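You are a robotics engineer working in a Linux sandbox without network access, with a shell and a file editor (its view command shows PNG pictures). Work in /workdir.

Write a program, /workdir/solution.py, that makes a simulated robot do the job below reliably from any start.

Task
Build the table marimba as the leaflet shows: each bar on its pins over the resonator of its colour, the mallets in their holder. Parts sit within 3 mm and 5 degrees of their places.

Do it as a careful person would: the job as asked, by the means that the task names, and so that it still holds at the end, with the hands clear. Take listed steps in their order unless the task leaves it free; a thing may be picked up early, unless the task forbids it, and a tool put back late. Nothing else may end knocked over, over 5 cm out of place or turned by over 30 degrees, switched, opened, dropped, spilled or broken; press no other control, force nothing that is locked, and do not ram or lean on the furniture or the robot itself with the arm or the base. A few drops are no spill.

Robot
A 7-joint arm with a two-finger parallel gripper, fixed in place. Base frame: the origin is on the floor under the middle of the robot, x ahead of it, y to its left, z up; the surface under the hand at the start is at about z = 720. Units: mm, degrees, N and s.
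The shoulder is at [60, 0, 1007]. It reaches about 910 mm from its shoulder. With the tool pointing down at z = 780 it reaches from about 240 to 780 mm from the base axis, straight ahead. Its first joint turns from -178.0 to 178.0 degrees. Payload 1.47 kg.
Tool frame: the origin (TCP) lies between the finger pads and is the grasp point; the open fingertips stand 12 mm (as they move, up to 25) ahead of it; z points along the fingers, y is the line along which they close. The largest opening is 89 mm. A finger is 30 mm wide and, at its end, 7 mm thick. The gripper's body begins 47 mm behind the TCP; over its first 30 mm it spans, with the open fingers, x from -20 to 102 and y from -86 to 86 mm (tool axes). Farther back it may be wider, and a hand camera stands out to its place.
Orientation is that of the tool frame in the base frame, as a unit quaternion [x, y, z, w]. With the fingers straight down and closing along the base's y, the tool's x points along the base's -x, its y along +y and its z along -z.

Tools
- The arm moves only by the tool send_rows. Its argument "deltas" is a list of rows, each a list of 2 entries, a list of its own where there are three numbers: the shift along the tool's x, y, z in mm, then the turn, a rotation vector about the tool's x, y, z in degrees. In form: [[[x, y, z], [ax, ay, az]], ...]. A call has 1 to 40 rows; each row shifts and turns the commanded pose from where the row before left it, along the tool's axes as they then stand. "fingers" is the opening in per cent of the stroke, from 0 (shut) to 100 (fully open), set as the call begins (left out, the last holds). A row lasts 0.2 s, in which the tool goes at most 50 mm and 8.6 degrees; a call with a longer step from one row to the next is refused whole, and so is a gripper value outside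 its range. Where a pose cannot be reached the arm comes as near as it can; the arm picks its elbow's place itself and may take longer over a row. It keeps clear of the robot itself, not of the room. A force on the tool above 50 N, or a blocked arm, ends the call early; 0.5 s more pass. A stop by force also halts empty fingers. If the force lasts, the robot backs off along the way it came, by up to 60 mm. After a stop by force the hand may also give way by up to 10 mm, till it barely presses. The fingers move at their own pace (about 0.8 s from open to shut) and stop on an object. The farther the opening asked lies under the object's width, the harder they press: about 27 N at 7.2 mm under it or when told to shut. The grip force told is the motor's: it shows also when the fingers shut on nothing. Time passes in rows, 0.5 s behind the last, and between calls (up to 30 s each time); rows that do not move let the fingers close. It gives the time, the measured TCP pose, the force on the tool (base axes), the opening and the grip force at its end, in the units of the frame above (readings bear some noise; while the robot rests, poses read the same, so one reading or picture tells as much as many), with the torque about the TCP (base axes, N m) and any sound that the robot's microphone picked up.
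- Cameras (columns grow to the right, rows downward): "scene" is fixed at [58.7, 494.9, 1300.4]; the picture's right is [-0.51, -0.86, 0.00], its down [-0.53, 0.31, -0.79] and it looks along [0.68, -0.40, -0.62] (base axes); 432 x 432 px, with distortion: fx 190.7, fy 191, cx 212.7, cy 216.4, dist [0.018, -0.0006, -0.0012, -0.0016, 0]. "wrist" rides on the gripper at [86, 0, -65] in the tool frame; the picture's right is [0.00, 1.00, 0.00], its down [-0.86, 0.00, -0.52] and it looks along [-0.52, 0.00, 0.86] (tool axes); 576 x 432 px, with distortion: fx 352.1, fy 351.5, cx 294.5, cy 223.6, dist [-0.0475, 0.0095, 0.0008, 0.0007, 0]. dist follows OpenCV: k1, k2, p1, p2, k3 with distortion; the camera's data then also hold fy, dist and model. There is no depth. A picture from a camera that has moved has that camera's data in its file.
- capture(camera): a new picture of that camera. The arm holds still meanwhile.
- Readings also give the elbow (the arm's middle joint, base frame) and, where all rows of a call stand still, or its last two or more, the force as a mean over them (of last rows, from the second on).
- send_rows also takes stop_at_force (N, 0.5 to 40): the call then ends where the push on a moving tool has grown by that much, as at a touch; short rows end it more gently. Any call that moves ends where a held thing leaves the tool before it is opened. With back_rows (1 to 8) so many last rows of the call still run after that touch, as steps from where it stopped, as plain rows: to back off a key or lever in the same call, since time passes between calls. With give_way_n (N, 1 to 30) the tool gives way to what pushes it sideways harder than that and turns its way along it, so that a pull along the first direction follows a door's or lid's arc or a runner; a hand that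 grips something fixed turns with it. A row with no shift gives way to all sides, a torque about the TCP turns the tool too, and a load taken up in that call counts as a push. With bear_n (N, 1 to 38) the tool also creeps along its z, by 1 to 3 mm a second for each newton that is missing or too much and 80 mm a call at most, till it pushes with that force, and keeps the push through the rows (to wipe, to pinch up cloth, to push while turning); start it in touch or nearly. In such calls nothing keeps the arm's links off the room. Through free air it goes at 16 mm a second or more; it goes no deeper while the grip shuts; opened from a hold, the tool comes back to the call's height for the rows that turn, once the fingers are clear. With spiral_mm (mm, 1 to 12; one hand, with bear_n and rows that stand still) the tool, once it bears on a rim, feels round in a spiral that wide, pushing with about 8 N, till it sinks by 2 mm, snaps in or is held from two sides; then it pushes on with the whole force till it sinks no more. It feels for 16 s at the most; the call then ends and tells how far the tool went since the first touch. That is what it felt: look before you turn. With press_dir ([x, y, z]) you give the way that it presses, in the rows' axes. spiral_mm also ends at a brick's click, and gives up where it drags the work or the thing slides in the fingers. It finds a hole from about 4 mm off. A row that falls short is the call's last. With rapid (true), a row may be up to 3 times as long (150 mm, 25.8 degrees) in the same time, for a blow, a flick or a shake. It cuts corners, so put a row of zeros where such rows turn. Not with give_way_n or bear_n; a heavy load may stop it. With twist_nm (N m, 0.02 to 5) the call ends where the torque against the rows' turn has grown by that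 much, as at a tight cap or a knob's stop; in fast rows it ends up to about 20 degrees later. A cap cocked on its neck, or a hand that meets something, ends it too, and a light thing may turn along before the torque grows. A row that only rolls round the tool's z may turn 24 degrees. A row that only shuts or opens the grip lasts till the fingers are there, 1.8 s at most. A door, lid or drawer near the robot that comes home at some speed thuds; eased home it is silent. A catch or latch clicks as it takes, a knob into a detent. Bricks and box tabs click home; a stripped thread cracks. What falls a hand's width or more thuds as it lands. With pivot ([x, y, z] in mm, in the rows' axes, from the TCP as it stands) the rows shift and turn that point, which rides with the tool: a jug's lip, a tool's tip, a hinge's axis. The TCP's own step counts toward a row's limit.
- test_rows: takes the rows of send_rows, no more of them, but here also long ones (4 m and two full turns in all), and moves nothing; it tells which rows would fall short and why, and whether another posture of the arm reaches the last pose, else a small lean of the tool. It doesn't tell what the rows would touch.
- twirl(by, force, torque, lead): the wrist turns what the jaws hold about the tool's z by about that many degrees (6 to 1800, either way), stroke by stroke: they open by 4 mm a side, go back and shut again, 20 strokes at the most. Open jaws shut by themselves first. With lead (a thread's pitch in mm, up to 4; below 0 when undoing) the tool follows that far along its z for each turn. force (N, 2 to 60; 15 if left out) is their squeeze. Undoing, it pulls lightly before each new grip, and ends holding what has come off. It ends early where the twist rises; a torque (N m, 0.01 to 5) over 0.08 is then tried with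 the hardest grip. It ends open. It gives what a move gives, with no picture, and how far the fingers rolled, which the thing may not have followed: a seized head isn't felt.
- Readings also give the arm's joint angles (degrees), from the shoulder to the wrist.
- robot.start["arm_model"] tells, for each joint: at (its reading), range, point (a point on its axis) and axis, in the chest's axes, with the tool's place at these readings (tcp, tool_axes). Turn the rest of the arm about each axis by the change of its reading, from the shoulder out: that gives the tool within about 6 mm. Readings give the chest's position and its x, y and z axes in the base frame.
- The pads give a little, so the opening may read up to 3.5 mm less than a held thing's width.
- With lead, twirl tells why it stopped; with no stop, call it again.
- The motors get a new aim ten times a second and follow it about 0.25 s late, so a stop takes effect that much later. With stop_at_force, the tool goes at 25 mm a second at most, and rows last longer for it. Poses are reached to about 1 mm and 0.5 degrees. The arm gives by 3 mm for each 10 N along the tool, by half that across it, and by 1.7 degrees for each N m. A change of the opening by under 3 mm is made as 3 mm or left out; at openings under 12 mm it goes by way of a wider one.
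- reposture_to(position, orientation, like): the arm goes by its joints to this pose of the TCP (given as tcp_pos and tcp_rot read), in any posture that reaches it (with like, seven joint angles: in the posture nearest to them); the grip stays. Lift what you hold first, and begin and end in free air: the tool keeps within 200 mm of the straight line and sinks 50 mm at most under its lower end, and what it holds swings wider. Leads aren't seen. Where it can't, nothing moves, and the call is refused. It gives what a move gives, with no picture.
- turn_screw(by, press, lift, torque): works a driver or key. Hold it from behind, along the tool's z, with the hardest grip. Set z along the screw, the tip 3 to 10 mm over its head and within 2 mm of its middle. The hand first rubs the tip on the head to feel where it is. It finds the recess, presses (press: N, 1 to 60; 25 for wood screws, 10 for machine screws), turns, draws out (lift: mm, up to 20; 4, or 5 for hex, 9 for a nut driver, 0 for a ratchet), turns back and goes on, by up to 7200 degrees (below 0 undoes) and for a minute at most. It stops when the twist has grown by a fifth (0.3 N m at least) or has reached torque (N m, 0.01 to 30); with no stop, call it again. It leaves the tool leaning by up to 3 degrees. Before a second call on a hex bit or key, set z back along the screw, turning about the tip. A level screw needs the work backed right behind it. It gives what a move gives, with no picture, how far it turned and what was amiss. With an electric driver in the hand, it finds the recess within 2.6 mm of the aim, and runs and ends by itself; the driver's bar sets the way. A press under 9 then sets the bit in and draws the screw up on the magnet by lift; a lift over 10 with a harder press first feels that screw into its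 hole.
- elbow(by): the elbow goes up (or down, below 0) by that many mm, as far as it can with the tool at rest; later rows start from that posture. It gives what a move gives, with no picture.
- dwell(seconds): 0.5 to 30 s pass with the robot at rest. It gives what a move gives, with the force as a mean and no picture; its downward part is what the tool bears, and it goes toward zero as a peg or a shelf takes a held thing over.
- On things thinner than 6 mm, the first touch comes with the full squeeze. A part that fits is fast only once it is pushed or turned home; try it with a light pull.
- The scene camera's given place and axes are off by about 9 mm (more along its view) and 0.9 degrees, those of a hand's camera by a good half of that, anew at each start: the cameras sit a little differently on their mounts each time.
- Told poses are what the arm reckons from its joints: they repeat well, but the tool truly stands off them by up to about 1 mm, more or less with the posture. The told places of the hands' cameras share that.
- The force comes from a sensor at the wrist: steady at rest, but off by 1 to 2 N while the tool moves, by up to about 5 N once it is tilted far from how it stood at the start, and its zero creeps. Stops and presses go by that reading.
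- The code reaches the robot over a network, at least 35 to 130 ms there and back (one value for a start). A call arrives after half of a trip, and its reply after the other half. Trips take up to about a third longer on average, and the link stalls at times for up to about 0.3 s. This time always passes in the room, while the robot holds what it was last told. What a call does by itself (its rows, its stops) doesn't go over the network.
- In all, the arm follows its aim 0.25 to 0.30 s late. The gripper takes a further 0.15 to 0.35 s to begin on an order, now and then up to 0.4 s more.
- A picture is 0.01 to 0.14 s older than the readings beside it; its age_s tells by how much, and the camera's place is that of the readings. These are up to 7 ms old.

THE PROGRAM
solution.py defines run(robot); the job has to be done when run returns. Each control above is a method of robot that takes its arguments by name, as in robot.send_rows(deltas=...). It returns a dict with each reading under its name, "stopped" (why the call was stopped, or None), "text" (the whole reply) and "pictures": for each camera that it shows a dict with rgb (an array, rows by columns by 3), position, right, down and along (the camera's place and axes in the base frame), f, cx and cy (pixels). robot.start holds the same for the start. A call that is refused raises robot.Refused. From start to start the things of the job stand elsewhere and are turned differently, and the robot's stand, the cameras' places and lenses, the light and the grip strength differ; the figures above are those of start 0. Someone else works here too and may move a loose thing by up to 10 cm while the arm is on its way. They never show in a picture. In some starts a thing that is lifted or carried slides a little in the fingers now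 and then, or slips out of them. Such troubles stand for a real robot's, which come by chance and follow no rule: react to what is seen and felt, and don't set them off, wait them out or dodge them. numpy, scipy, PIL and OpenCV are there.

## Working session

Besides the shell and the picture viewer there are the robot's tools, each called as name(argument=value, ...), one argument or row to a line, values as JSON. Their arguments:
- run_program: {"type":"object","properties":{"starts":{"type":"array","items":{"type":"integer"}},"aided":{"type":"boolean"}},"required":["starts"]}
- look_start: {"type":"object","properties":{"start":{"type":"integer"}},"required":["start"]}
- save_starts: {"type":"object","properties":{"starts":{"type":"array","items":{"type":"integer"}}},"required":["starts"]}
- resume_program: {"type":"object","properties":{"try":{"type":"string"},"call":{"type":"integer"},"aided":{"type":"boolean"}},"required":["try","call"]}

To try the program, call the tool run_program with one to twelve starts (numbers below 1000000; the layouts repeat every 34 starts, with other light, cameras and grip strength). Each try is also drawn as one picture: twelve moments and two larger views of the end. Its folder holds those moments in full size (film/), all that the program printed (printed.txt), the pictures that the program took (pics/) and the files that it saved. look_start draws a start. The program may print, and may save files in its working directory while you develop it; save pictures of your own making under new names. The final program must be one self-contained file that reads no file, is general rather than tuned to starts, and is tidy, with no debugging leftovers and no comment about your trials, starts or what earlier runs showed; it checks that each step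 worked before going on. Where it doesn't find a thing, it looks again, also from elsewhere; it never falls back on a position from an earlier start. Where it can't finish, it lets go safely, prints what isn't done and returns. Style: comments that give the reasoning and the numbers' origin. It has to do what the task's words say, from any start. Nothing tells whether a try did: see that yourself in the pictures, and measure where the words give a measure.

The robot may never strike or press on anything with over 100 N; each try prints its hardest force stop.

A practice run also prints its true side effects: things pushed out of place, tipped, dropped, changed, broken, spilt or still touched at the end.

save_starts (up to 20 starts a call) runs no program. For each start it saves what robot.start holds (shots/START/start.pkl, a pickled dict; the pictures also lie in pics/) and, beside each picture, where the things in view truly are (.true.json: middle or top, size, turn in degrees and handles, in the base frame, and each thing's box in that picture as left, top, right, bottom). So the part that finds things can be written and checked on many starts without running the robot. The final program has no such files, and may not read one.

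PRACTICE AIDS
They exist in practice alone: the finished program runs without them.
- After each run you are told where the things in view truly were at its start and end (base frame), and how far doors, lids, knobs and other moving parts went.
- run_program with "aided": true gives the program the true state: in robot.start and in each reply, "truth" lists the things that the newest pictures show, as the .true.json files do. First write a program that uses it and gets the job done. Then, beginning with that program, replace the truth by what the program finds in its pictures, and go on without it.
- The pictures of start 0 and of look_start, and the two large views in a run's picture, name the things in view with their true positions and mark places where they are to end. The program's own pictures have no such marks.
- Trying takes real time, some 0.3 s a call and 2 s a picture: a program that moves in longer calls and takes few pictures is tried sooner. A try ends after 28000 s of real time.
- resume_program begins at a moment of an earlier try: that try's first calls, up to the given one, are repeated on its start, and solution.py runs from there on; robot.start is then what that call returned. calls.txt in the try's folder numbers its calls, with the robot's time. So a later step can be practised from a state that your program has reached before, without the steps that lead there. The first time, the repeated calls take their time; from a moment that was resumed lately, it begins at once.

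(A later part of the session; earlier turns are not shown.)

```bash
cd /workdir; cat src/a_geometry.py src/b_shapes.py src/e_arm.py
```

```text
"""Builds the table marimba: resonators, front panel, pin rails, bars, mallets, in the leaflet's order.

Every part is a known solid. Colour says roughly where it is; fitting its edges to the wrist camera's
pictures says where it is to a few tenths of a millimetre, on the table, in the fingers and in its place.
Grips are chosen by trying the hand's shape against everything seen. Parts are lowered by feel.
Units are mm, degrees and N. A pose is a 4 x 4 matrix in the base frame unless said otherwise.
"""
import collections
import itertools

import cv2
import numpy as np
from scipy.spatial.transform import Rotation

# ---------------------------------------------------------------------------------------------- geometry

X, Y, Z = np.eye(3)


def rot(vector):
    """The rotation matrix of a rotation vector in degrees."""
    return cv2.Rodrigues(np.radians(np.asarray(vector, float)))[0]


def rot_vector(matrix):
    return Rotation.from_matrix(matrix).as_rotvec(degrees=True)


def pose(place=(0, 0, 0), axes=np.eye(3)):
    matrix = np.eye(4)
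    matrix[:3, :3], matrix[:3, 3] = axes, place
    return matrix


def turn(vector):
    return pose(axes=rot(vector))


def inverse(matrix):
    return pose(-matrix[:3, :3].T @ matrix[:3, 3], matrix[:3, :3].T)


def apply(matrix, points):
    """Carries points (n, 3) by one pose, or by each of a stack of poses."""
    return np.asarray(points, float) @ np.swapaxes(matrix[..., :3, :3], -1, -2) + (
        matrix[..., None, :3, 3] if matrix.ndim > 2 else matrix[:3, 3])


def nudge(matrix, shift, vector=(0, 0, 0)):
    """The pose shifted, and turned about its own origin, along the base's axes."""
    return pose(matrix[:3, 3] + shift, rot(vector) @ matrix[:3, :3])


def difference(start, end):
    """The shift and the turn, along the base's axes, that nudge start into end."""
    return end[:3, 3] - start[:3, 3], rot_vector(end[:3, :3] @ start[:3, :3].T)


def apart(one, other):
    return tuple(np.linalg.norm(part) for part in difference(one, other))


def unit(vectors):
    return vectors / (np.linalg.norm(vectors, axis=-1, keepdims=True) + 1e-12)


def angle(one, other):
    return np.degrees(np.arccos(np.clip(unit(one) @ unit(other), -1, 1)))


class Boxes:
    """A set of oriented boxes: what hides things from the camera and what the hand may hit."""

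    def __init__(self, middle, axes, half):
        self.middle, self.axes, self.half = middle, axes, half

    @staticmethod
    def of(spans):
        """From rows of (x0, x1, y0, y1, z0, z1)."""
        spans = np.array(spans, float).reshape(-1, 3, 2)
        return Boxes(spans.mean(2), np.tile(np.eye(3), (len(spans), 1, 1)), np.ptp(spans, axis=2) / 2)

    @staticmethod
    def join(sets):
        sets = [Boxes.of([])] + list(sets)
        return Boxes(*(np.concatenate([getattr(s, field) for s in sets]) for field in ("middle", "axes", "half")))

    def at(self, matrix):
        return Boxes(apply(matrix, self.middle), matrix[:3, :3] @ self.axes, self.half)

    def pick(self, which):
        return Boxes(self.middle[which], self.axes[which], self.half[which])

    def grown(self, by):
        return Boxes(self.middle, self.axes, self.half + by)

    def lowest(self, poses):
        """The height of the lowest point, with the set carried to a pose or to each of many."""
        reach = (abs(poses[..., None, 2:3, :3] @ self.axes)[..., 0, :] * self.half).sum(-1)
        return (apply(poses, self.middle)[..., 2] - reach).min(-1)

    def tops_near(self, point, within):
        """The heights of the boxes that reach within so many mm of a point, seen from above."""
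        span = np.einsum("mij,mj->mi", abs(self.axes), self.half)
        return (self.middle + span)[(abs(self.middle - point) < span + within)[:, :2].all(1), 2]

    def hide(self, eye, points):
        """Which points lie behind a box. Boxes are shrunk a little so that none hides its own surface."""
        if not len(points):
            return np.zeros(0, bool)
        rays = points - eye
        way = unit(rays.mean(0))
        to_box = self.middle - eye
        spread = np.arccos(np.clip(unit(rays) @ way, -1, 1)).max()
        size = np.arcsin(np.minimum(np.linalg.norm(self.half, axis=1) / np.linalg.norm(to_box, axis=1), 1))
        near = self.pick((np.arccos(np.clip(unit(to_box) @ way, -1, 1)) < spread + size) | (size > 1.5))
        origin = np.einsum("mi,mij->mj", eye - near.middle, near.axes)[:, None]
        along = rays @ near.axes + 1e-9
        half = near.half[:, None] - 0.3
        one, other = (-half - origin) / along, (half - origin) / along
        enter, leave = np.minimum(one, other).max(2), np.maximum(one, other).min(2)
        return ((enter < leave) & (enter < 1) & (leave > 0)).any(0)

    def gaps(self, others, poses, far=25.0):
        """For this set carried to each of the poses, the least gap to the others (below 0: overlap).

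        The gap is the widest one along the 15 separating axes of two boxes, so it never overstates.
        """
        poses = np.asarray(poses).reshape(-1, 4, 4)
        if len(poses) > 200:        # in batches, to spare memory
            return np.concatenate([self.gaps(others, poses[k:k + 200], far) for k in range(0, len(poses), 200)])
        least = np.full(len(poses), float(far))
        middle = apply(poses, self.middle)
        radius = np.linalg.norm(self.half, axis=1)
        if not len(poses) or not len(others.middle):
            return least
        span = np.einsum("mij,mj->mi", abs(others.axes), others.half) + radius.max() + far
        others = others.pick(((others.middle + span > middle.min((0, 1))) &
                              (others.middle - span < middle.max((0, 1)))).all(1))
        local = np.einsum("nkmi,mij->nkmj", middle[:, :, None] - others.middle, others.axes)
        outside = np.linalg.norm(np.maximum(abs(local) - others.half, 0), axis=3)
        n, k, m = np.nonzero(outside < radius[:, None] + far)
        t, a, b = local[n, k, m], others.half[m], self.half[k]
        r = np.swapaxes(others.axes[m], 1, 2) @ poses[n, :3, :3] @ self.axes[k]
        size = abs(r)
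        gap = np.maximum((abs(t) - a - np.einsum("nij,nj->ni", size, b)).max(1),
                         (abs(np.einsum("ni,nij->nj", t, r)) - b - np.einsum("ni,nij->nj", a, size)).max(1))
        for i, j in itertools.product(range(3), repeat=2):
            i1, i2, j1, j2 = (i + 1) % 3, (i + 2) % 3, (j + 1) % 3, (j + 2) % 3
            length = np.hypot(r[:, i1, j], r[:, i2, j])
            cross = (abs(t[:, i2] * r[:, i1, j] - t[:, i1] * r[:, i2, j])
                     - a[:, i1] * size[:, i2, j] - a[:, i2] * size[:, i1, j]
                     - b[:, j1] * size[:, i, j2] - b[:, j2] * size[:, i, j1])
            gap = np.where(length > 0.01, np.maximum(gap, cross / np.maximum(length, 0.01)), gap)
        np.minimum.at(least, n, gap)
        return least


# ------------------------------------------------------------------------------------------------ shapes
# The kit's sizes are measured, by edge fits to pictures from many sides; they hold to about 0.2 mm.

COLOURS = ["red", "orange", "yellow", "green", "teal", "blue", "purple"]    # the leaflet's order, left to right
PAINTS = COLOURS + ["rosewood", "mahogany", "pale", "felt", "black", "grey", "paper"]


class Shape:
    """A solid as the camera sees it (edges, painted spots) and as the hand meets it (boxes)."""

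    def __init__(self, step):
        self.step = step        # spacing of the sample points on edges
        self.edges = []         # rows: point, tangent, the two faces' normals, 1 if only an outline, least facing
        self.spots = []         # rows: point, normal, index of the paint
        self.boxes = []
        self.droop = 0.0        # the slope of its z axis when it lies on its side, propped up by its thick end

    def line(self, start, end, one=Z, other=Z, outline=False, least=0.1):
        start, end = np.array(start, float), np.array(end, float)
        count = max(1, round(np.linalg.norm(end - start) / self.step))
        for share in (np.arange(count) + 1) / (count + 1):
            self.edges.append(np.r_[start + share * (end - start), unit(end - start), one, other, outline, least])

    def loop(self, corners, normal=Z, least=0.1):
        for start, end in zip(corners, np.roll(corners, -1, 0)):
            self.line(start, end, normal, normal, least=least)

    def loft(self, rings, ends=(True, True), smooth=False):
        """The edges of a solid through rings of corners, given from the top down and anticlockwise."""
        rings = np.array(rings, float)
        ahead = np.roll(rings, -1, 1)
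        sides = unit(np.cross(rings[1:] + ahead[1:] - rings[:-1] - ahead[:-1], (ahead - rings)[:-1]))
        faces = [np.tile(Z, (rings.shape[1], 1)), *sides, np.tile(-Z, (rings.shape[1], 1))]
        for level, corner in np.ndindex(rings.shape[:2]):
            last = level == len(rings) - 1
            if (level or ends[0]) and (not last or ends[1]):
                self.line(rings[level, corner], ahead[level, corner],
                          faces[level][corner], faces[level + 1][corner], smooth)
            if not last:
                self.line(rings[level, corner], rings[level + 1, corner],
                          sides[level, corner], sides[level, corner - 1], smooth)

    def block(self, x0, x1, y0, y1, z0, z1, foot=True):
        self.boxes.append((x0, x1, y0, y1, z0, z1))
        self.loft([oblong(x0, x1, y0, y1, z1), oblong(x0, x1, y0, y1, z0)], (True, foot))

    def paint(self, name, xs, ys, zs, normal=Z):
        for point in itertools.product(xs, ys, zs):
            self.spots.append(np.r_[point, normal, PAINTS.index(name)])

    def paint_round(self, name, half, across, zs):
        """Spots on the four sides of a square tube."""
        for side in (1, -1):
            self.paint(name, [side * half], across, zs, side * X)
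            self.paint(name, across, [side * half], zs, side * Y)

    def done(self):
        self.edges, self.spots = np.array(self.edges), np.array(self.spots).reshape(-1, 7)
        self.boxes = Boxes.of(self.boxes)
        self.corners = np.array(list(itertools.product(*zip(self.edges[:, :3].min(0), self.edges[:, :3].max(0)))))
        return self


def oblong(x0, x1, y0, y1, z):
    return np.array([(x0, y0, z), (x1, y0, z), (x1, y1, z), (x0, y1, z)], float)


def square(half, z, y=0):
    return oblong(-half, half, y - half, y + half, z)


def circle(radius, z, x=0, y=0, corners=12):
    way = np.arange(corners) * 2 * np.pi / corners
    return np.c_[x + radius * np.cos(way), y + radius * np.sin(way), np.full(corners, z)]


# The frame's origin is on the table, under its middle hole; x points away from the player and y to the left.
TABLE_Z = 720.0         # as the task says; the fit refines it
TRAY_TOP, RACK_TOP, WALL_TOP, DOWEL_TOP, SLOT_FLOOR, HOLDER_TOP = 9.0, 124.0, 130.0, 141.0, 76.0, 87.0
PITCH = 45.0            # of holes, pins and bars
SLOT_X = -66.0
RAIL_X, RAIL_SLOPE = 40.0, 0.06     # the rails lie at x = +-(40 + 0.06 y)
RAIL_HOLE = 172.3
HOLDER_X, HOLDER_Y, HOLDER_DEPTH = 24.0, -197.0, 30.0


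def frame_shape():
    shape = Shape(7)
    for side in (1, -1):
        inner, outer = side * 165.2, side * 178.8
        shape.boxes.append((-77.7, 77.7, *sorted((inner, outer)), 47, WALL_TOP))
        shape.loft([oblong(-77.7, 77.7, *sorted((inner, outer)), z) for z in (WALL_TOP, 47)], (True, False))
        slot = [(SLOT_X + dx, y, WALL_TOP) for dx, y in ((-3.8, inner), (-3.8, side * 170), (3.8, side * 170),
                                                         (3.8, inner))]
        for start, end in zip(slot, slot[1:]):
            shape.line(start, end)
        for x in (1, -1):
            shape.boxes.append((*sorted((x * 50, x * 78)), *sorted((inner, outer)), TRAY_TOP, 47))
            dowel = x * (RAIL_X + RAIL_SLOPE * side * 172)
            shape.boxes.append((dowel - 3.5, dowel + 3.5, side * 172 - 3.5, side * 172 + 3.5, WALL_TOP, DOWEL_TOP))
            shape.line((x * 24.95, 0, RACK_TOP), (x * 24.95, inner, RACK_TOP), Z, x * X)
        shape.loop(circle(4.5, HOLDER_TOP, side * HOLDER_X, HOLDER_Y))
        shape.paint("mahogany", (-55, -15, 15, 70), [side * 172], [WALL_TOP])
        shape.paint("grey", (-30, 0), (side * 40, side * 90), [TRAY_TOP])
    for hole in range(-3, 4):
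        shape.loop(square(13.6, RACK_TOP, hole * PITCH))
        shape.paint("mahogany", (-19, 19), [hole * PITCH], [RACK_TOP])
    shape.paint("mahogany", [0], np.arange(-2.5, 3) * PITCH, [RACK_TOP])
    shape.boxes += [(-25, 25, -165, 165, RACK_TOP - 7, RACK_TOP), (55, 63, -165, 165, 81, 100)]
    shape.block(-39.8, 39.8, -208, -178.8, 52, HOLDER_TOP)
    return shape.done()


def tray_boxes():
    """The table and the kit's tray, which holds the frame in corner blocks, about the frame's origin."""
    spans = [(-330, 480, -700, 700, -60, 0), (-230, 110, -450, 440, -10, TRAY_TOP),
             (-7, 37, 218, 427, 0, 39), (-7, 37, -392, -238, 0, 39), (-70, 30, -443, -417, 0, 39)]     # stands
    for x in (-88, -173):
        spans += [(x - 4, x + 4, 217, 425, 0, 16), (x - 4, x + 4, -394, -238, 0, 16)]    # ribs under the bars
    for x, y in itertools.product((1, -1), repeat=2):
        spans.append((*sorted((x * 64, x * 86)), *sorted((y * 164, y * 187)), 0, 19))    # corner blocks
        spans.append((*sorted((-124 + x * 3.5, -124 + x * 10)), y * 125 - 16, y * 125 + 6, 0, 24))  # panel's clips
    return Boxes.of(spans)


COLLAR, TAPER = 13.5, 16.0


def resonator_shape(colour):
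    """A square tube with a blunt point; the origin is in the middle of the collar's top, whose edges are bevelled."""
    length = 105 - 8 * COLOURS.index(colour)
    shape = Shape(4.5)
    shape.loft([square(15.7, 0), square(15.7, -COLLAR)])
    shape.loft([square(13, -COLLAR), square(13, TAPER - length), square(4, -length)], (False, True))
    shape.loop(square(10.25, 0))
    shape.boxes = [(-16, 16, -16, 16, -COLLAR, 0), (-13, 13, -13, 13, TAPER - length, -COLLAR),
                   (-8, 8, -8, 8, 7 - length, TAPER - length), (-4, 4, -4, 4, -length, 7 - length)]
    shape.paint(colour, (-13, 13), (-13, 0, 13), [0])
    shape.paint(colour, [0], (-13, 13), [0])
    shape.paint_round(colour, 16, (-11, 0, 11), [-COLLAR / 2])
    shape.paint_round("pale", 13, (-6, 6), np.linspace(-23, 20 - length, 3))
    shape.length, shape.ends = length, np.outer((-COLLAR, TAPER - length), Z)
    shape.droop = 3 / (length - COLLAR - TAPER)
    return shape.done()


def bar_shape(colour):
    """Lies along x; the origin is its middle."""
    rank = COLOURS.index(colour)
    half, hole = 85.6 - 4.82 * rank, RAIL_X + RAIL_SLOPE * PITCH * (3 - rank)
    shape = Shape(6)
    shape.block(-half, half, -13.9, 13.9, -6, 6)
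    for end, side in itertools.product((1, -1), repeat=2):
        shape.loop(circle(3.55, side * 6, end * hole, corners=10), side * Z)
        shape.line((end * 12.5, -14, side * 6), (end * 12.5, 14, side * 6), side * Z, side * Z)
        shape.paint(colour, [end * 7], (-8, 0, 8), [side * 6], side * Z)
< truncated lines 315-329 >
...1, 151, -4, 4, 7.6))       # a strip of felt
    for end in (1, -1):
        shape.loop(circle(4.2, 7, end * RAIL_HOLE))
        shape.paint("pale", (end * 160, end * 180), [0], [7])
        shape.paint("pale", np.arange(-160, 161, 40), [end * 7], [0], end * Y)
    for x in np.arange(-3, 4) * PITCH * RAIL_HOLE / 172:
        shape.loft([circle(2.05, z, x, corners=10) for z in (6 + PIN, 7.6)], smooth=True)
        shape.boxes.append((x - 1.4, x + 1.4, -1.4, 1.4, 7, 6 + PIN))
    shape.paint("felt", np.r_[np.arange(-3, 3) * PITCH + 15, np.arange(-3, 3) * PITCH + 30], [0], [7])
    shape.length, shape.ends = 368, np.outer((RAIL_HOLE, -RAIL_HOLE), X)
    return shape.done()


DIAMONDS = 30.7     # the pitch of the inlay's eleven diamonds, which are red and green by turns


def panel_shape():
    """Stands along x on its long edge; the origin is its middle. Both faces bear the same inlay."""
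    shape = Shape(8)
    shape.block(-168.9, 168.9, -3.05, 3.05, -24, 24)
    diamond = np.array([(6.2, 0, 0), (0, 0, 7.2), (-6.2, 0, 0), (0, 0, -7.2)])
    for side in (1, -1):
        shape.paint("pale", np.linspace(-160, 160, 12), [0], [side * 24], side * Z)
        for x in np.arange(-5, 6) * DIAMONDS:       # seen at less than some 35 degrees, the inlay is a blur
            shape.loop(diamond + (x, side * 3.05, 0), side * Y, least=0.55)
        for z in (-20.1, 20.1):
            shape.line((-168.9, side * 3.05, z), (168.9, side * 3.05, z), side * Y, side * Y, least=0.55)
    shape.length, shape.ends = 338, np.outer((167, -167), X)
    return shape.done()


def mallet_shape():
    """A pointed 7 mm stick under a barrel-shaped head; the origin is the head's middle."""
    shape = Shape(9)
    shape.loft([circle(radius, z, corners=16) for radius, z in
                ((5.2, 11.5), (9.5, 10), (11.9, 6.2), (11.9, -6.5), (9.5, -10))], smooth=True)
    shape.loft([circle(radius, z, corners=16) for radius, z in ((3.5, -12), (3.5, -144.5), (1.5, -147))],
               (False, True), smooth=True)
    shape.boxes = [(-8, 8, -8, 8, -10, 10), (-11, 11, -4.5, 4.5, -6.5, 6.5), (-4.5, 4.5, -11, 11, -6.5, 6.5),
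                   (-2.4, 2.4, -2.4, 2.4, -147, -12)]
    shape.paint("black", (-5, 5), (-5, 5), [12])
    shape.paint_round("black", 11.5, [0], (-4, 4))
    shape.paint_round("pale", 3.5, [0], np.linspace(-30, -110, 4))
    shape.length, shape.ends, shape.droop = 159, np.zeros((1, 3)), 8.4 / 138
    return shape.done()


def leaflet_shape():
    """An A3 sheet on a stand; the origin is the middle of its lower edge and z runs up the sheet."""
    shape = Shape(12)
    shape.loop(np.array([(0, -210, 0), (0, 210, 0), (0, 210, 297), (0, -210, 297)]), -X)
    shape.paint("paper", [0], np.linspace(-200, 200, 15), (4, 75), -X)
    shape.paint("paper", [0], (-206, 206), np.linspace(20, 200, 6), -X)
    shape.boxes = [(0, 60, -212, 212, -5, 300)]
    return shape.done()


LEAFLET_LEAN = 28.5


FRAME, LEAFLET, TRAY, NOTHING = frame_shape(), leaflet_shape(), tray_boxes(), Boxes.of([])
BESIDE_TRAY = Boxes.of([(-330, 400, 465, 700, 0, 100), (-330, 400, -700, -460, 0, 100)])    # other things may lie here
OPEN_GROUND = Boxes.of([(-215, 200, -480, 490, -100, 100)])      # clear of the table's edges and of such things


def fingertip(opening):
    """How far the fingertips stand ahead of the TCP: they ride on 55 mm links, from 12 mm when open to 25."""
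    return np.sqrt(55 ** 2 - (opening / 2 - 9.04) ** 2) - 29.64


def finger_boxes(opening):
    """Each finger is a 7 mm plate with a narrower backing, a knuckle and a link (tool frame)."""
    tip, spans = fingertip(opening), []
    for side in (1, -1):
        for half, inner, outer, front, back in ((16, 0, 7, 2.5, 38), (13, 0, 7, 0, 2.5), (9, 7, 12.5, 10.5, 42),
                                                (14, 0, 21, 38, 58), (8, 10, 33, 48, 62), (8, 10, 43, 60, 90)):
            spans.append((-half, half, *sorted((side * (opening / 2 + inner), side * (opening / 2 + outer))),
                          tip - back, tip - front))
    return Boxes.of(spans)


# The palm, the wrist, the box on the palm's back and the camera on its bracket, which slants by 31 degrees.
PALM = Boxes.join([Boxes.of([(-30, 30, -57, 57, -90, -47), (-39, 39, -55, 55, -170, -90),
                             (-50, 50, -58, 58, -310, -170), (-62, -30, -19, 19, -128, -84)]),
                   Boxes.of([(-16, 16, -17, 17, -42, -8), (-78, -16, -8, 8, -37, -22)]).at(
                       pose((86.25, 0, -64.65), rot(-31.12 * Y)))])


def hand_boxes(opening):
    return Boxes.join([finger_boxes(opening), PALM])


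# --------------------------------------------------------------------------------------------------- arm

STILL = [[0, 0, 0], [0, 0, 0]]


class Trouble(Exception):
    """A step did not work out. The job looks again and tries anew."""


class Dropped(Trouble):
    """The held part has slipped out of the fingers."""


def between(start, end, share):
    shift, vector = difference(start, end)
    return nudge(start, share * shift, share * vector)


def raised(matrix, height):
    return nudge(matrix, height * Z)


def rows_along(way):
    steps = [inverse(one) @ other for one, other in zip(way, way[1:])]
    return [[step[:3, 3].tolist(), rot_vector(step[:3, :3]).tolist()] for step in steps]


class Arm:
    """The arm's kinematics, the pose last commanded (aim) and the latest readings."""

    def __init__(self, robot):
        self.robot, self.reading = robot, robot.start
        model, chest = robot.start["arm_model"], np.array(robot.start["chest position"])
        self.zero, self.points, self.axes = np.array(model["at"]), model["point"] + chest, unit(np.array(model["axis"]))
        self.tip = pose(model["tcp"] + chest, Rotation.from_matrix(np.transpose(model["tool_axes"])).as_matrix())
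        self.limits = np.array(model["range"]) + np.outer((4, 4, 4, 9, 4, 4, 4), (1, -1))   # the model is not exact
        self.limits[1, 0] = -48     # leaning back farther, the arm folds up against its own stand
        self.limits[3, 0] = 27      # by the model, the arm is at full stretch with the elbow at 23 degrees
        self.limits[5, 0] = 18      # with the sixth joint near 0 the wrist is straight, and may flip over
        # A mast rises from the stand's back corner, on the scene camera's side. The elbow must keep 140 mm off it.
        self.mast = np.array([-150, np.copysign(190, robot.start["pictures"]["scene"]["position"][1])])
        self.mount, self.miss, self.comparisons = MOUNT, np.zeros(3), []
        self.aim = self.tool

    @property
    def tool(self):
        return pose(self.reading["tcp_pos"] + self.miss, Rotation.from_quat(self.reading["tcp_rot"]).as_matrix())

    @property
    def joints(self):
        return np.array(self.reading["joint angles"], float)

    @property
    def opening(self):
        return self.reading["grip_width"]

    @property
    def wrench(self):
        return np.array([self.reading["force"], self.reading["torque"]], float)

    def compare(self, told):
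        """Learns from the camera's told poses where its mount is, and by how much the tool misses what it is told.

        The one offset turns with the tool and the other does not, which tells them apart. They are up to 8 mm and
        0.7 mm, and each move ends some 0.45 mm off by chance.
        """
        offset = (told @ inverse(MOUNT))[:3, 3] - (self.aim[:3, 3] - self.miss)
        self.comparisons.append(np.c_[self.aim[:3, :3], X, Y, offset])
        rows = np.vstack(self.comparisons + [np.c_[np.diag(0.45 / np.array((8, 8, 8, 0.7, 0.7))), np.zeros(5)]])
        offsets = np.linalg.lstsq(rows[:, :5], rows[:, 5], rcond=None)[0]
        self.aim = nudge(self.aim, np.r_[offsets[3:], 0] - self.miss)
        self.mount, self.miss = pose(offsets[:3]) @ MOUNT, np.r_[offsets[3:], 0]

    def chain(self, joints):
        """The tool's pose, and a point on each joint's axis and its direction, at these joint angles."""
        carried, points, axes = np.eye(4), [], []
        for point, axis, by in zip(self.points, self.axes, joints - self.zero):
            points.append(apply(carried, point))
            axes.append(carried[:3, :3] @ axis)
            turned = rot(by * axis)
            carried = carried @ pose(point - turned @ point, turned)
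        return carried @ self.tip, np.array(points), np.array(axes)

    def solve(self, target, joints):
        """Joint angles near the given ones that reach a pose, or None. The third joint, the spare one, stays."""
        joints = np.array(joints, float)
        for _ in range(30):
            tool, points, axes = self.chain(joints)
            shift, vector = difference(tool, target)
            error = np.r_[shift, 300 * np.radians(vector)]      # a turn counts as at a lever of 300 mm
            if np.linalg.norm(error) < 1:
                return joints
            jacobian = np.c_[np.cross(axes, tool[:3, 3] - points), 300 * axes].T * (1, 1, 0, 1, 1, 1, 1)
            step = np.degrees(jacobian.T @ np.linalg.solve(jacobian @ jacobian.T + 100 * np.eye(6), error))
            joints += step * min(1, 25 / abs(step).max())
        return None

    def allows(self, joints):
        if joints is None or (joints < self.limits[:, 0]).any() or (joints > self.limits[:, 1]).any():
            return False
        return joints[1] > 0 or np.linalg.norm(self.chain(joints)[1][3, :2] - self.mast) > 140

    def near_enough(self, poses):
        """A quick test of reach for many poses. By the model the sixth joint lies 247 mm behind the TCP and 76 mm
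        off the tool's axis, and gets 649 mm away from the shoulder."""
        local = np.einsum("...i,...ij->...j", self.points[0] - poses[..., :3, 3], poses[..., :3, :3])
        return np.hypot(np.hypot(local[..., 0], local[..., 1]) - 76, local[..., 2] + 247) < 649

    def reaches(self, poses):
        """Whether the arm gets to each of some poses without a change of posture."""
        return all(self.allows(self.solve(at, self.joints)) for at in poses)

    def posture(self, path):
        """The joint angles at each pose of a path that the arm can follow with its elbow up, or None."""
        target = path[0]
        wrist = apply(target, -247 * Z) - self.points[0]
        if not self.near_enough(np.array(path)).all():
            return None
        for swing in (0, 35, -35):
            joints = np.array([np.degrees(np.arctan2(wrist[1], wrist[0])) - swing / 3, 10, swing, 90, 0, 70, 0])
            roll = self.chain(joints)[0][:3, :3].T @ target[:3, :3]
            joints[6] = np.degrees(np.arctan2(roll[1, 0] - roll[0, 1], roll[0, 0] + roll[1, 1]))
            joints = self.solve(target, joints)
            if joints is None:
                return None
            joints[6] = (joints[6] + 180) % 360 - 180
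            along = [joints]
            while self.allows(along[-1]) and len(along) < len(path):
                along.append(self.solve(path[len(along)], along[-1]))
            if self.allows(along[-1]):
                return np.array(along)
        return None

    def forearm(self, joints):
        """A box round the forearm, which is some 110 mm thick."""
        _, points, axes = self.chain(joints)
        return Boxes.of([(-55, 55, -60, 60, -330, 50)]).at(
            pose(points[5], np.c_[np.cross(axes[5], axes[4]), axes[5], axes[4]]))

    def send(self, rows, **options):
        try:
            self.reading = self.robot.send_rows(deltas=rows, **options)
        except self.robot.Refused as refusal:
            raise Trouble(f"a move was refused: {refusal}") from refusal
        return self.reading["stopped"]

    def slide(self, *targets, step=30.0, feel=None):
        """Goes in straight lines through poses, step mm a row. Says whether it got through.

        With feel it ends where the force has grown by that many N.
        """
        way = [self.aim]
        for target in targets:
            far, turned = apart(way[-1], target)
            count, start = max(1, int(np.ceil(max(far / step, turned / 6) - 0.01))), way[-1]
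            way += [between(start, target, share) for share in np.arange(1, count + 1) / count]
        if apart(*way[-2:])[0] > 16:        # after a sudden stop the arm would swing on by some mm
            way[-1:-1] = [between(*way[-2:], share) for share in (0.6, 0.87)]
        rows = rows_along(way)
        for first in range(0, len(rows), 40):
            if self.send(rows[first:first + 40], **({"stop_at_force": feel} if feel else {})):
                self.aim = self.tool
                if feel:        # a touch leaves the aim on the line, as far along as the tool got
                    line = way[-1][:3, 3] - way[0][:3, 3]
                    self.aim = between(way[0], way[-1], (self.tool[:3, 3] - way[0][:3, 3]) @ line / (line @ line))
                return False
        self.aim = targets[-1]
        return True

    def press(self, seconds, shift=0 * Z, **manner):
        """Bears straight down with 8 N, still or on its way, then eases off: the arm gives by 2.4 mm under that."""
        way = [nudge(self.aim, share * shift) for share in np.linspace(0, 1, round(seconds / 0.2) + 1)]
        stopped = self.send(rows_along(way), bear_n=8, press_dir=(-Z @ self.aim[:3, :3]).tolist(), **manner)
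        if not stopped:
            self.send(rows_along([self.aim, raised(self.aim, 2)]))
        self.aim = self.tool

    def draw_up(self, height):
        """Rises slowly and gives way sideways, so that a part leaves a close hole without jamming in it."""
        count = int(np.clip(height / 3, 1, 40))
        self.send(rows_along([raised(self.aim, up) for up in np.linspace(0, height, count + 1)]), give_way_n=2)
        self.aim = self.tool

    def swing(self, target, joints, splits=2):
        """Goes to a pose by the joints. A swing that is refused as too wide is made in halves."""
        try:
            self.reading = self.robot.reposture_to(position=(target[:3, 3] - self.miss).tolist(), like=joints.tolist(),
                                                   orientation=Rotation.from_matrix(target[:3, :3]).as_quat().tolist())
        except self.robot.Refused:
            middle = (self.joints + joints) / 2
            return (splits > 0 and self.swing(self.chain(middle)[0], middle, splits - 1)
                    and self.swing(target, joints, splits - 1))
        self.aim = self.tool if self.reading["stopped"] else target
        return not self.reading["stopped"]

    def close_gently(self):
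        """Shuts the fingers and lets the hand centre itself on a part that cannot come to meet it."""
        self.send([STILL] * 9, fingers=0, give_way_n=1.5)
        self.aim = self.tool

    def fingers(self, opening):
        """Sets the opening in mm; the stroke is 89 mm, and the fingers end 0.4 mm short of what is asked."""
        self.send([STILL], fingers=float(np.clip((opening + 0.4) / 0.89, 0, 100)) if opening else 0)
```

```bash
cd /workdir; cat src/f_grips.py
```

```text
# ------------------------------------------------------------------------------------------------- grips

STEEPEST = 66       # the tool's greatest tilt, in degrees: flatter, the hand meets the table
LOOK_BACK = 75      # how far back from a grip the camera looks at the part: it is then in the picture's middle
LIFT = 45           # takes a part out of the tray's deepest socket, 30 mm
HOVER = 12          # how high a part is held over what takes it, for a look
LET_GO = 6          # the fingers open by this much to let go: 3 mm a side fits between collars, 13 mm apart

# A family of grips: their width, the tool's poses in the part's frame, their costs and, if the fingers are to come
# at a slant to the faces, the width and the tool's offset that they start from.
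Grips = collections.namedtuple("Grips", "width holds cost slant", defaults=[None])
# Where a part may go, the heights it may drop from, the height of the way in, points that the camera should
# see from there, and whether that is its seat.
Places = collections.namedtuple("Places", "goals drops rise watch final")
Plan = collections.namedtuple("Plan", "cost width opening hold slant path goal drop")


def grips_on(shape, block, across, anchors, depths, least=50):
    """Grips on two opposite faces of a block of a shape (a row for Boxes.of), which close along axis across.

    The fingertips pass each of the anchors by each of the depths, from all sides round that axis, and the
    pads must cover least square mm. The cost falls with the pads' hold.
    """
    block, closing = np.reshape(block, (3, 2)), np.eye(3)[across]
    width = np.ptp(block[across])
    square_on = np.c_[np.cross(closing, -Z), closing, -Z] if across < 2 else np.c_[Y, Z, X]
    turns = [square_on @ rot(tilt * Y) @ rot(flip * Z) for tilt in range(0, 360, 10) for flip in (0, 180)]
    offsets = lattice((-7, 0, 7), [0], np.array(depths) - fingertip(width))
    holds = (spread_over(anchors, turns)[:, None] @ spread_over(offsets, [np.eye(3)])).reshape(-1, 4, 4)
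    face = lattice(*([0] if axis == across else np.arange(low + 1, high, 2) for axis, (low, high) in enumerate(block)))
    pads = np.linalg.inv(holds @ pose((fingertip(width) - 15) * Z))     # a pad is 30 mm square
    touched = np.array([(abs(apply(pad, face)) < 15).all(1) for pad in pads])
    area = 4.0 * touched.sum(1) + 1e-6
    lever = np.linalg.norm(4 * touched @ face / area[:, None] - shape.corners.mean(0), axis=1)
    cost = 250 / area + (lever / 60) ** 2 + 0.1 * np.tile(abs(offsets[:, 0]) > 0, len(holds) // len(offsets))
    able = area > least
    able[able] = hand_boxes(width + 1).gaps(shape.boxes, holds[able], 1) > 0
    return Grips(width, holds[able], cost[able])


def scoops():
    """Grips that stand a toppled panel up. One pad meets its raised edge, that deep, and the other fingertip its
    upper face; as they shut and rise, that tip rides up the face and turns the panel square to the pads."""
    families, along = [], np.array((0, -22, 22, -45, 45, -68, 68))
    alike = spread_over(np.outer(along, X), [rot(180 * axis) for axis in (0 * X, X, Y, Z)])
    for (depth, slant), side, pitch in itertools.product(((16, 20), (16, 35), (16, 48), (13, 58), (10, 50), (10, 65)),
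                                                         (1, -1), (0, 20, -20)):
        corner = pose((0, 0, 24 - depth), rot((180 + pitch) * Y)) @ pose((13 * np.sign(pitch), 0, -fingertip(6)))
        width = (6 + depth * np.sin(np.radians(slant))) / np.cos(np.radians(slant))
        edge = pose((0, -3 * side, 24))
        start = edge @ turn(-side * slant * X) @ inverse(edge) @ pose(side * (width / 2 - 3) * Y) @ corner
        offset = inverse(corner) @ start @ pose((fingertip(6) - fingertip(width)) * Z)
        cost = np.repeat((along / 45) ** 2, 4) + (40 + abs(pitch)) / depth + slant / 20
        families.append(Grips(6, alike @ corner, cost, (width, offset)))
    return families


def grips(part):
    """The families of grips that can set a part in its place, and of those that can only move it elsewhere."""
    shape = part.shape
    if part.kind == "resonator":
        collar, tube = (-16, 16, -16, 16, -COLLAR, 0), (-13, 13, -13, 13, TAPER - shape.length, -COLLAR)
        along = np.outer(np.linspace(-32, TAPER + 4 - shape.length, 3), Z)
        # With no room beside it, the collar's 3 mm ledge can be pinched. The depths keep the fingertips 0.6 mm off
        # the tube as they come from 0, 10, 20, 30 and 40 degrees round it.
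        pinch = grips_on(shape, collar, 2, [-COLLAR / 2 * Z], (-13.6, -15.7, -17.3, -18.4, -19), least=10)
        return ([grips_on(shape, collar, across, [-6 * Z], (0, 3, 6, 10)) for across in (0, 1)],
                [grips_on(shape, tube, across, along, (-7, 0, 6)) for across in (0, 1)] + [pinch])
    if part.kind == "bar":
        half = shape.length / 2
        along = np.outer((0, -18, 18, -36, 36, 10 - half, half - 10), X)
        return [grips_on(shape, (-half, half, -14, 14, -6, 6), 1, along, (-3.8, -1, 1, 3))], []
    if part.kind == "rail":
        return [grips_on(shape, (-184, 184, -7, 7, -7, 7), 1, np.outer((0, -40, 40), X), (-3.4, -1.5, 1, 3.5))], []
    if part.kind == "panel":
        board = (-169, 169, -3, 3, -24, 24)
        return ([grips_on(shape, board, 1, np.outer((0, -40, 40), X), (-6, 0))] + scoops(),
                [grips_on(shape, board, 2, np.outer((0, -22, 22, -68, 68), X), (2, 6))])
    width, holds, cost, _ = grips_on(shape, (-12, 12, -12, 12, -12, 12), 0, [0 * Z], (8, 14))
    rolls = range(0, 180, 30)           # a mallet's head is round
    holds, cost = np.concatenate([turn(roll * Z) @ holds for roll in rolls]), np.tile(cost, len(rolls))
    # To aim its point the camera has to see it: between the picture's top, 31 degrees up, and the head in the middle.
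    point = apply(np.linalg.inv(holds @ MOUNT), [-147 * Z])[:, 0]
    in_sight = abs(np.degrees(np.arctan2(point[:, 1], point[:, 2])) + 13) < 17
    return [Grips(width, holds[in_sight], cost[in_sight])], [Grips(width, holds[~in_sight], cost[~in_sight])]


def seats(part, frame, side):
    """The poses in which a part is in its place, all alike to the eye. Of twins, side 1 is the farther one."""
    y = PITCH * (3 - COLOURS.index(part.colour)) if part.colour in COLOURS else 0
    place, yaw, symmetry = {
        "resonator": ((0, y, RACK_TOP + COLLAR), 0, 90),
        "panel": ((SLOT_X, 0, SLOT_FLOOR + 24), 90, 180),
        "rail": ((side * RAIL_X, 0, WALL_TOP + 7), 90 - side * np.degrees(np.arctan(RAIL_SLOPE)), 180),
        "bar": ((0, y, WALL_TOP + 14 + 6), 0, 180),
        "mallet": ((side * HOLDER_X, HOLDER_Y, HOLDER_TOP - HOLDER_DEPTH + 147), 0, 30)}[part.kind]
    turns = [rot((yaw + more) * Z) @ rot(flip * X) for more in range(0, 360, symmetry)
             for flip in ((0, 180) if part.kind == "panel" else (0,))]
    return frame @ spread_over([place], turns)


def way_in(part):
    """How far a part goes down from where it first meets what takes it, to its seat."""
    return {"resonator": part.shape.length - COLLAR, "panel": WALL_TOP - SLOT_FLOOR, "rail": DOWEL_TOP - WALL_TOP,
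            "bar": PIN, "mallet": HOLDER_DEPTH}[part.kind]


def tilts(poses):
    return np.degrees(np.arccos(np.clip(-poses[..., 2, 2], -1, 1)))


class Planner:
    """Chooses how to grip a part so that the hand is free where it takes it and where it puts it."""

    def __init__(self, arm, fixed, loose, unknown, failed):
        self.arm, self.fixed, self.loose, self.unknown, self.failed = arm, fixed, loose, unknown, failed

    def crowding(self, paths, opening):
        """A cost for how near the hand comes to things along each path (n, k, 4, 4); infinite if too near.

        The fingers go by feel, so at a price they may come close to fixed things. Loose things, which a
        touch topples, and the hand's bulk, which is less well known, get more room.
        """
        fingers = finger_boxes(opening)
        hand = Boxes.join([fingers.pick(fingers.middle[:, 2] > -15), fingers.pick(fingers.middle[:, 2] <= -15).grown(2),
                           PALM.grown(3)])
        gaps = np.full((2, len(paths)), 20.0)
        for k in range(paths.shape[1]):
            for gap, boxes in zip(gaps, (self.fixed, self.loose)):
                able = (gaps[0] > 0.3) & (gaps[1] > 2.5)
                gap[able] = np.minimum(gap[able], hand.gaps(boxes, paths[able, k], 20))
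        able = (gaps[0] > 0.3) & (gaps[1] > 2.5)
        cost = np.full(len(paths), np.inf)
        cost[able] = (1.5 * np.exp((1.3 - gaps[0, able]) / 2) + 4 * (gaps[0, able] < 1.3) +
                      3 * np.exp((2.5 - gaps[1, able]) / 4) + 0.5 * (hand.gaps(self.unknown, paths[able, 0], 1) < 0))
        return cost

    def strain(self, path):
        """A cost for the arm's posture along a path; infinite if it cannot follow it or the forearm hits."""
        joints = self.arm.posture(path)
        if joints is None or self.arm.forearm(joints[0]).gaps(Boxes.join([self.fixed, self.loose]), np.eye(4))[0] < 10:
            return np.inf
        bent_back = max(0.0, abs(joints[0, 4]) - 90)        # with its wrist bent back, the arm can hardly raise the hand
        if bent_back and self.arm.posture([path[0], raised(path[-1], 75), raised(path[-1], 150)]) is None:
            return np.inf
        spare = np.minimum(joints - self.arm.limits[:, 0], self.arm.limits[:, 1] - joints).min()
        return np.exp(-spare / 8) + 0.3 * (joints[0, 6] / 170) ** 2 + abs(joints[0, 2]) / 70 + bent_back / 10

    def takings(self, at, width, holds, slant):
        """For each grip on a part at a pose: its path (grip, way down, way up), its cost and the best opening."""
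        width, offset = slant or (width, np.eye(4))
        tools = at @ holds @ offset
        paths = np.stack([tools @ pose(-back * Z) for back in (0, LOOK_BACK / 3, 2 * LOOK_BACK / 3, LOOK_BACK)] +
                         [pose(up * Z) @ tools for up in (LIFT / 2, LIFT)], 1)
        able = (tilts(tools) < STEEPEST) & self.arm.near_enough(paths).all(1)
        cost, openings = np.where(able, (tilts(tools) / 40) ** 2, np.inf), np.full(len(holds), 14.0)
        for failed in self.failed:      # a grip within 25 mm and some 20 degrees of one that failed may fail again
            cost += 3 * (np.linalg.norm((tools - failed)[:, :3] * (36, 36, 36, 1), axis=(1, 2)) < 25)
        cost[able] += self.crowding(paths[able][:, [0, 4, 5]], width) / 2
        able = np.isfinite(cost)
        # Seven millimetres a side forgive any error of sight; where room is short, half of that will do.
        wide, narrow = (self.crowding(paths[able, :4], width + more) / 2 for more in (14, 7))
        cost[able] += np.minimum(wide, narrow + 0.5)
        openings[able] = np.where(wide < narrow + 0.5, 14, 7)
        return paths, cost, width + openings

    def puttings(self, goals, drops, rise, width, holds):
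        """For each grip and each goal: the cost, and the least of the drops that leaves the fingers room."""
        tools = goals[None] @ holds[:, None]
        cost, drop = np.full(tools.shape[:2], np.inf), np.zeros(tools.shape[:2])
        able = (tilts(tools) < STEEPEST) & self.arm.near_enough(tools) & self.arm.near_enough(pose(rise * Z) @ tools)
        for height in drops:
            paths = np.stack([pose(up * Z) @ tools[able] for up in (height, height + 25, rise)], 1)
            trial = np.full_like(cost, np.inf)
            trial[able] = self.crowding(paths, width + LET_GO) + (tilts(tools[able]) / 40) ** 2 + (height > 0) + height / 8
            drop[trial < cost] = height
            cost = np.minimum(cost, trial)
        return cost, drop

    def choose(self, at, families, places):
        """The cheapest Plan to bring a part from a pose (None: it is in the hand) to one of its Places, or None."""
        options, (goals, drops, rise, watch, _) = [], places
        for width, holds, cost, slant in families:
            able = (tilts(goals[None] @ holds[:, None]) < STEEPEST).any(1)
            holds, cost = holds[able], cost[able]
            paths, openings = [None] * len(holds), np.zeros(len(holds))
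            if at is not None:
                paths, taking, openings = self.takings(at, width, holds, slant)
                cost = cost + taking
            able = np.argsort(cost)[:min(400, np.isfinite(cost).sum())]
            putting, drop = self.puttings(goals, drops, rise, width, holds[able])
            for row, goal in zip(*np.nonzero(np.isfinite(putting))):
                k = able[row]
                options.append(Plan(cost[k] + putting[row, goal], width, openings[k], holds[k], slant, paths[k],
                                    goals[goal], drop[row, goal]))
        best, strains = None, {}
        for plan in sorted(options, key=lambda option: option.cost):
            if len(strains) > 600 or (best and plan.cost > best.cost - 0.1):
                break
            tool = plan.goal @ plan.hold
            cost = plan.cost + 3 * self.fixed.hide(apply(raised(tool, rise), MOUNT[:3, 3]), watch).any()
            for path in ([] if at is None else [plan.path[[0, 3, 5]]]) + [np.array([tool, raised(tool, rise)])]:
                key = np.r_[path[0, :3, 3] / 12, path[0, :3, :3].ravel() * 20].round().tobytes()    # near poses share it
                if key not in strains and cost < np.inf:
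                    strains[key] = self.strain(path)
                cost += strains.get(key, np.inf)
            if cost < (best.cost if best else np.inf):
                best = plan._replace(cost=cost)
        return best

    def dragging(self, shape, at, ground):
        """The tool's path (over, on and after) to drag a lying part into the open by the shut fingertips, or None.

        The spot that is pressed needs a free way; the rest can trail round a corner, but is better off without.
        """
        things, drags = Boxes.join([self.fixed, self.loose]), []
        tall = things.pick(things.middle[:, 2] + things.half[:, 2] > TABLE_Z + 30)
        middle = shape.ends.mean(0)
        # Pressed at an end, a part may tip; a bar that lies nearly level has to risk it, if only its end is in reach.
        shares = (0, 0.6, -0.6) + ((1.7, -1.7) if shape.ends[0, 0] and abs(at[2, 0]) < 0.05 else ())
        for share in shares:
            spot = apply(at, np.clip(middle + share * (shape.ends[0] - middle), *shape.corners[[0, -1]] * 0.85))
            spot[2] = shape.boxes.at(at).tops_near(spot, 0).max()
            piece = Boxes.of([(-13, 13, -13, 13, shape.boxes.lowest(at) + 2 - spot[2], 0)])
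            for heading, far in itertools.product(range(0, 360, 15), (40, 70, 100)):
                shifts = spread_over(np.outer(np.linspace(0, far, 21), rot(heading * Z) @ X), [np.eye(3)])
                way = shifts @ pose(spot)
                gaps, whole = piece.gaps(things, way), shape.boxes.gaps(things, shifts @ raised(at, 2), 0)
                if gaps.min() > min(gaps[0], 0) - 1 and piece.gaps(ground, way[-1])[0] < -13:
                    room = shape.boxes.gaps(tall, shifts[-1] @ at, 30)[0] + piece.gaps(tall, way[-1], 70)[0]
                    again = sum(np.linalg.norm((failed - way[-1])[:2, 3]) < 50 for failed in self.failed)
                    drags.append((far / 10 + 10 * (whole[0] - whole.min()) + 100 * again - room, way[::10, :3, 3]))
        turns = [rot(yaw * Z) @ rot((180 + pitch) * Y) @ rot(roll * X)
                 for yaw, pitch, roll in lattice(range(0, 360, 30), (0, 12, -12, 25, -25, 45, -45), (0, 20, -20, 38, -38))]
        tools = spread_over(7 * np.array([0 * Z, X, -X, Y, -Y]), turns)
        awkward = (tilts(tools) / 40) ** 2 + tools[:, :3, 3].any(1) / 2
        # Of slanting fingertips, the lowest edge or corner touches.
        corners = np.c_[-np.sign(tools[:, 2, :2].round(2)) * (13, 7), np.full(len(tools), fingertip(0))]
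        tools[:, :3, 3] -= np.einsum("nij,nj->ni", tools[:, :3, :3], corners)
        for _, way in sorted(drags, key=lambda drag: drag[0])[:40]:
            paths = np.stack([pose(point) @ tools for point in (way[0] + LIFT * Z, *way, way[-1] + LIFT * Z)], 1)
            cost = self.crowding(paths, 0) + awkward
            cost[np.argsort(cost)[40:]] = np.inf
            cost += [self.strain(path) if able else 0 for path, able in zip(paths, np.isfinite(cost))]
            if cost.min() < 10:
                return paths[cost.argmin(), [0, 1, 3]]
        return None
```

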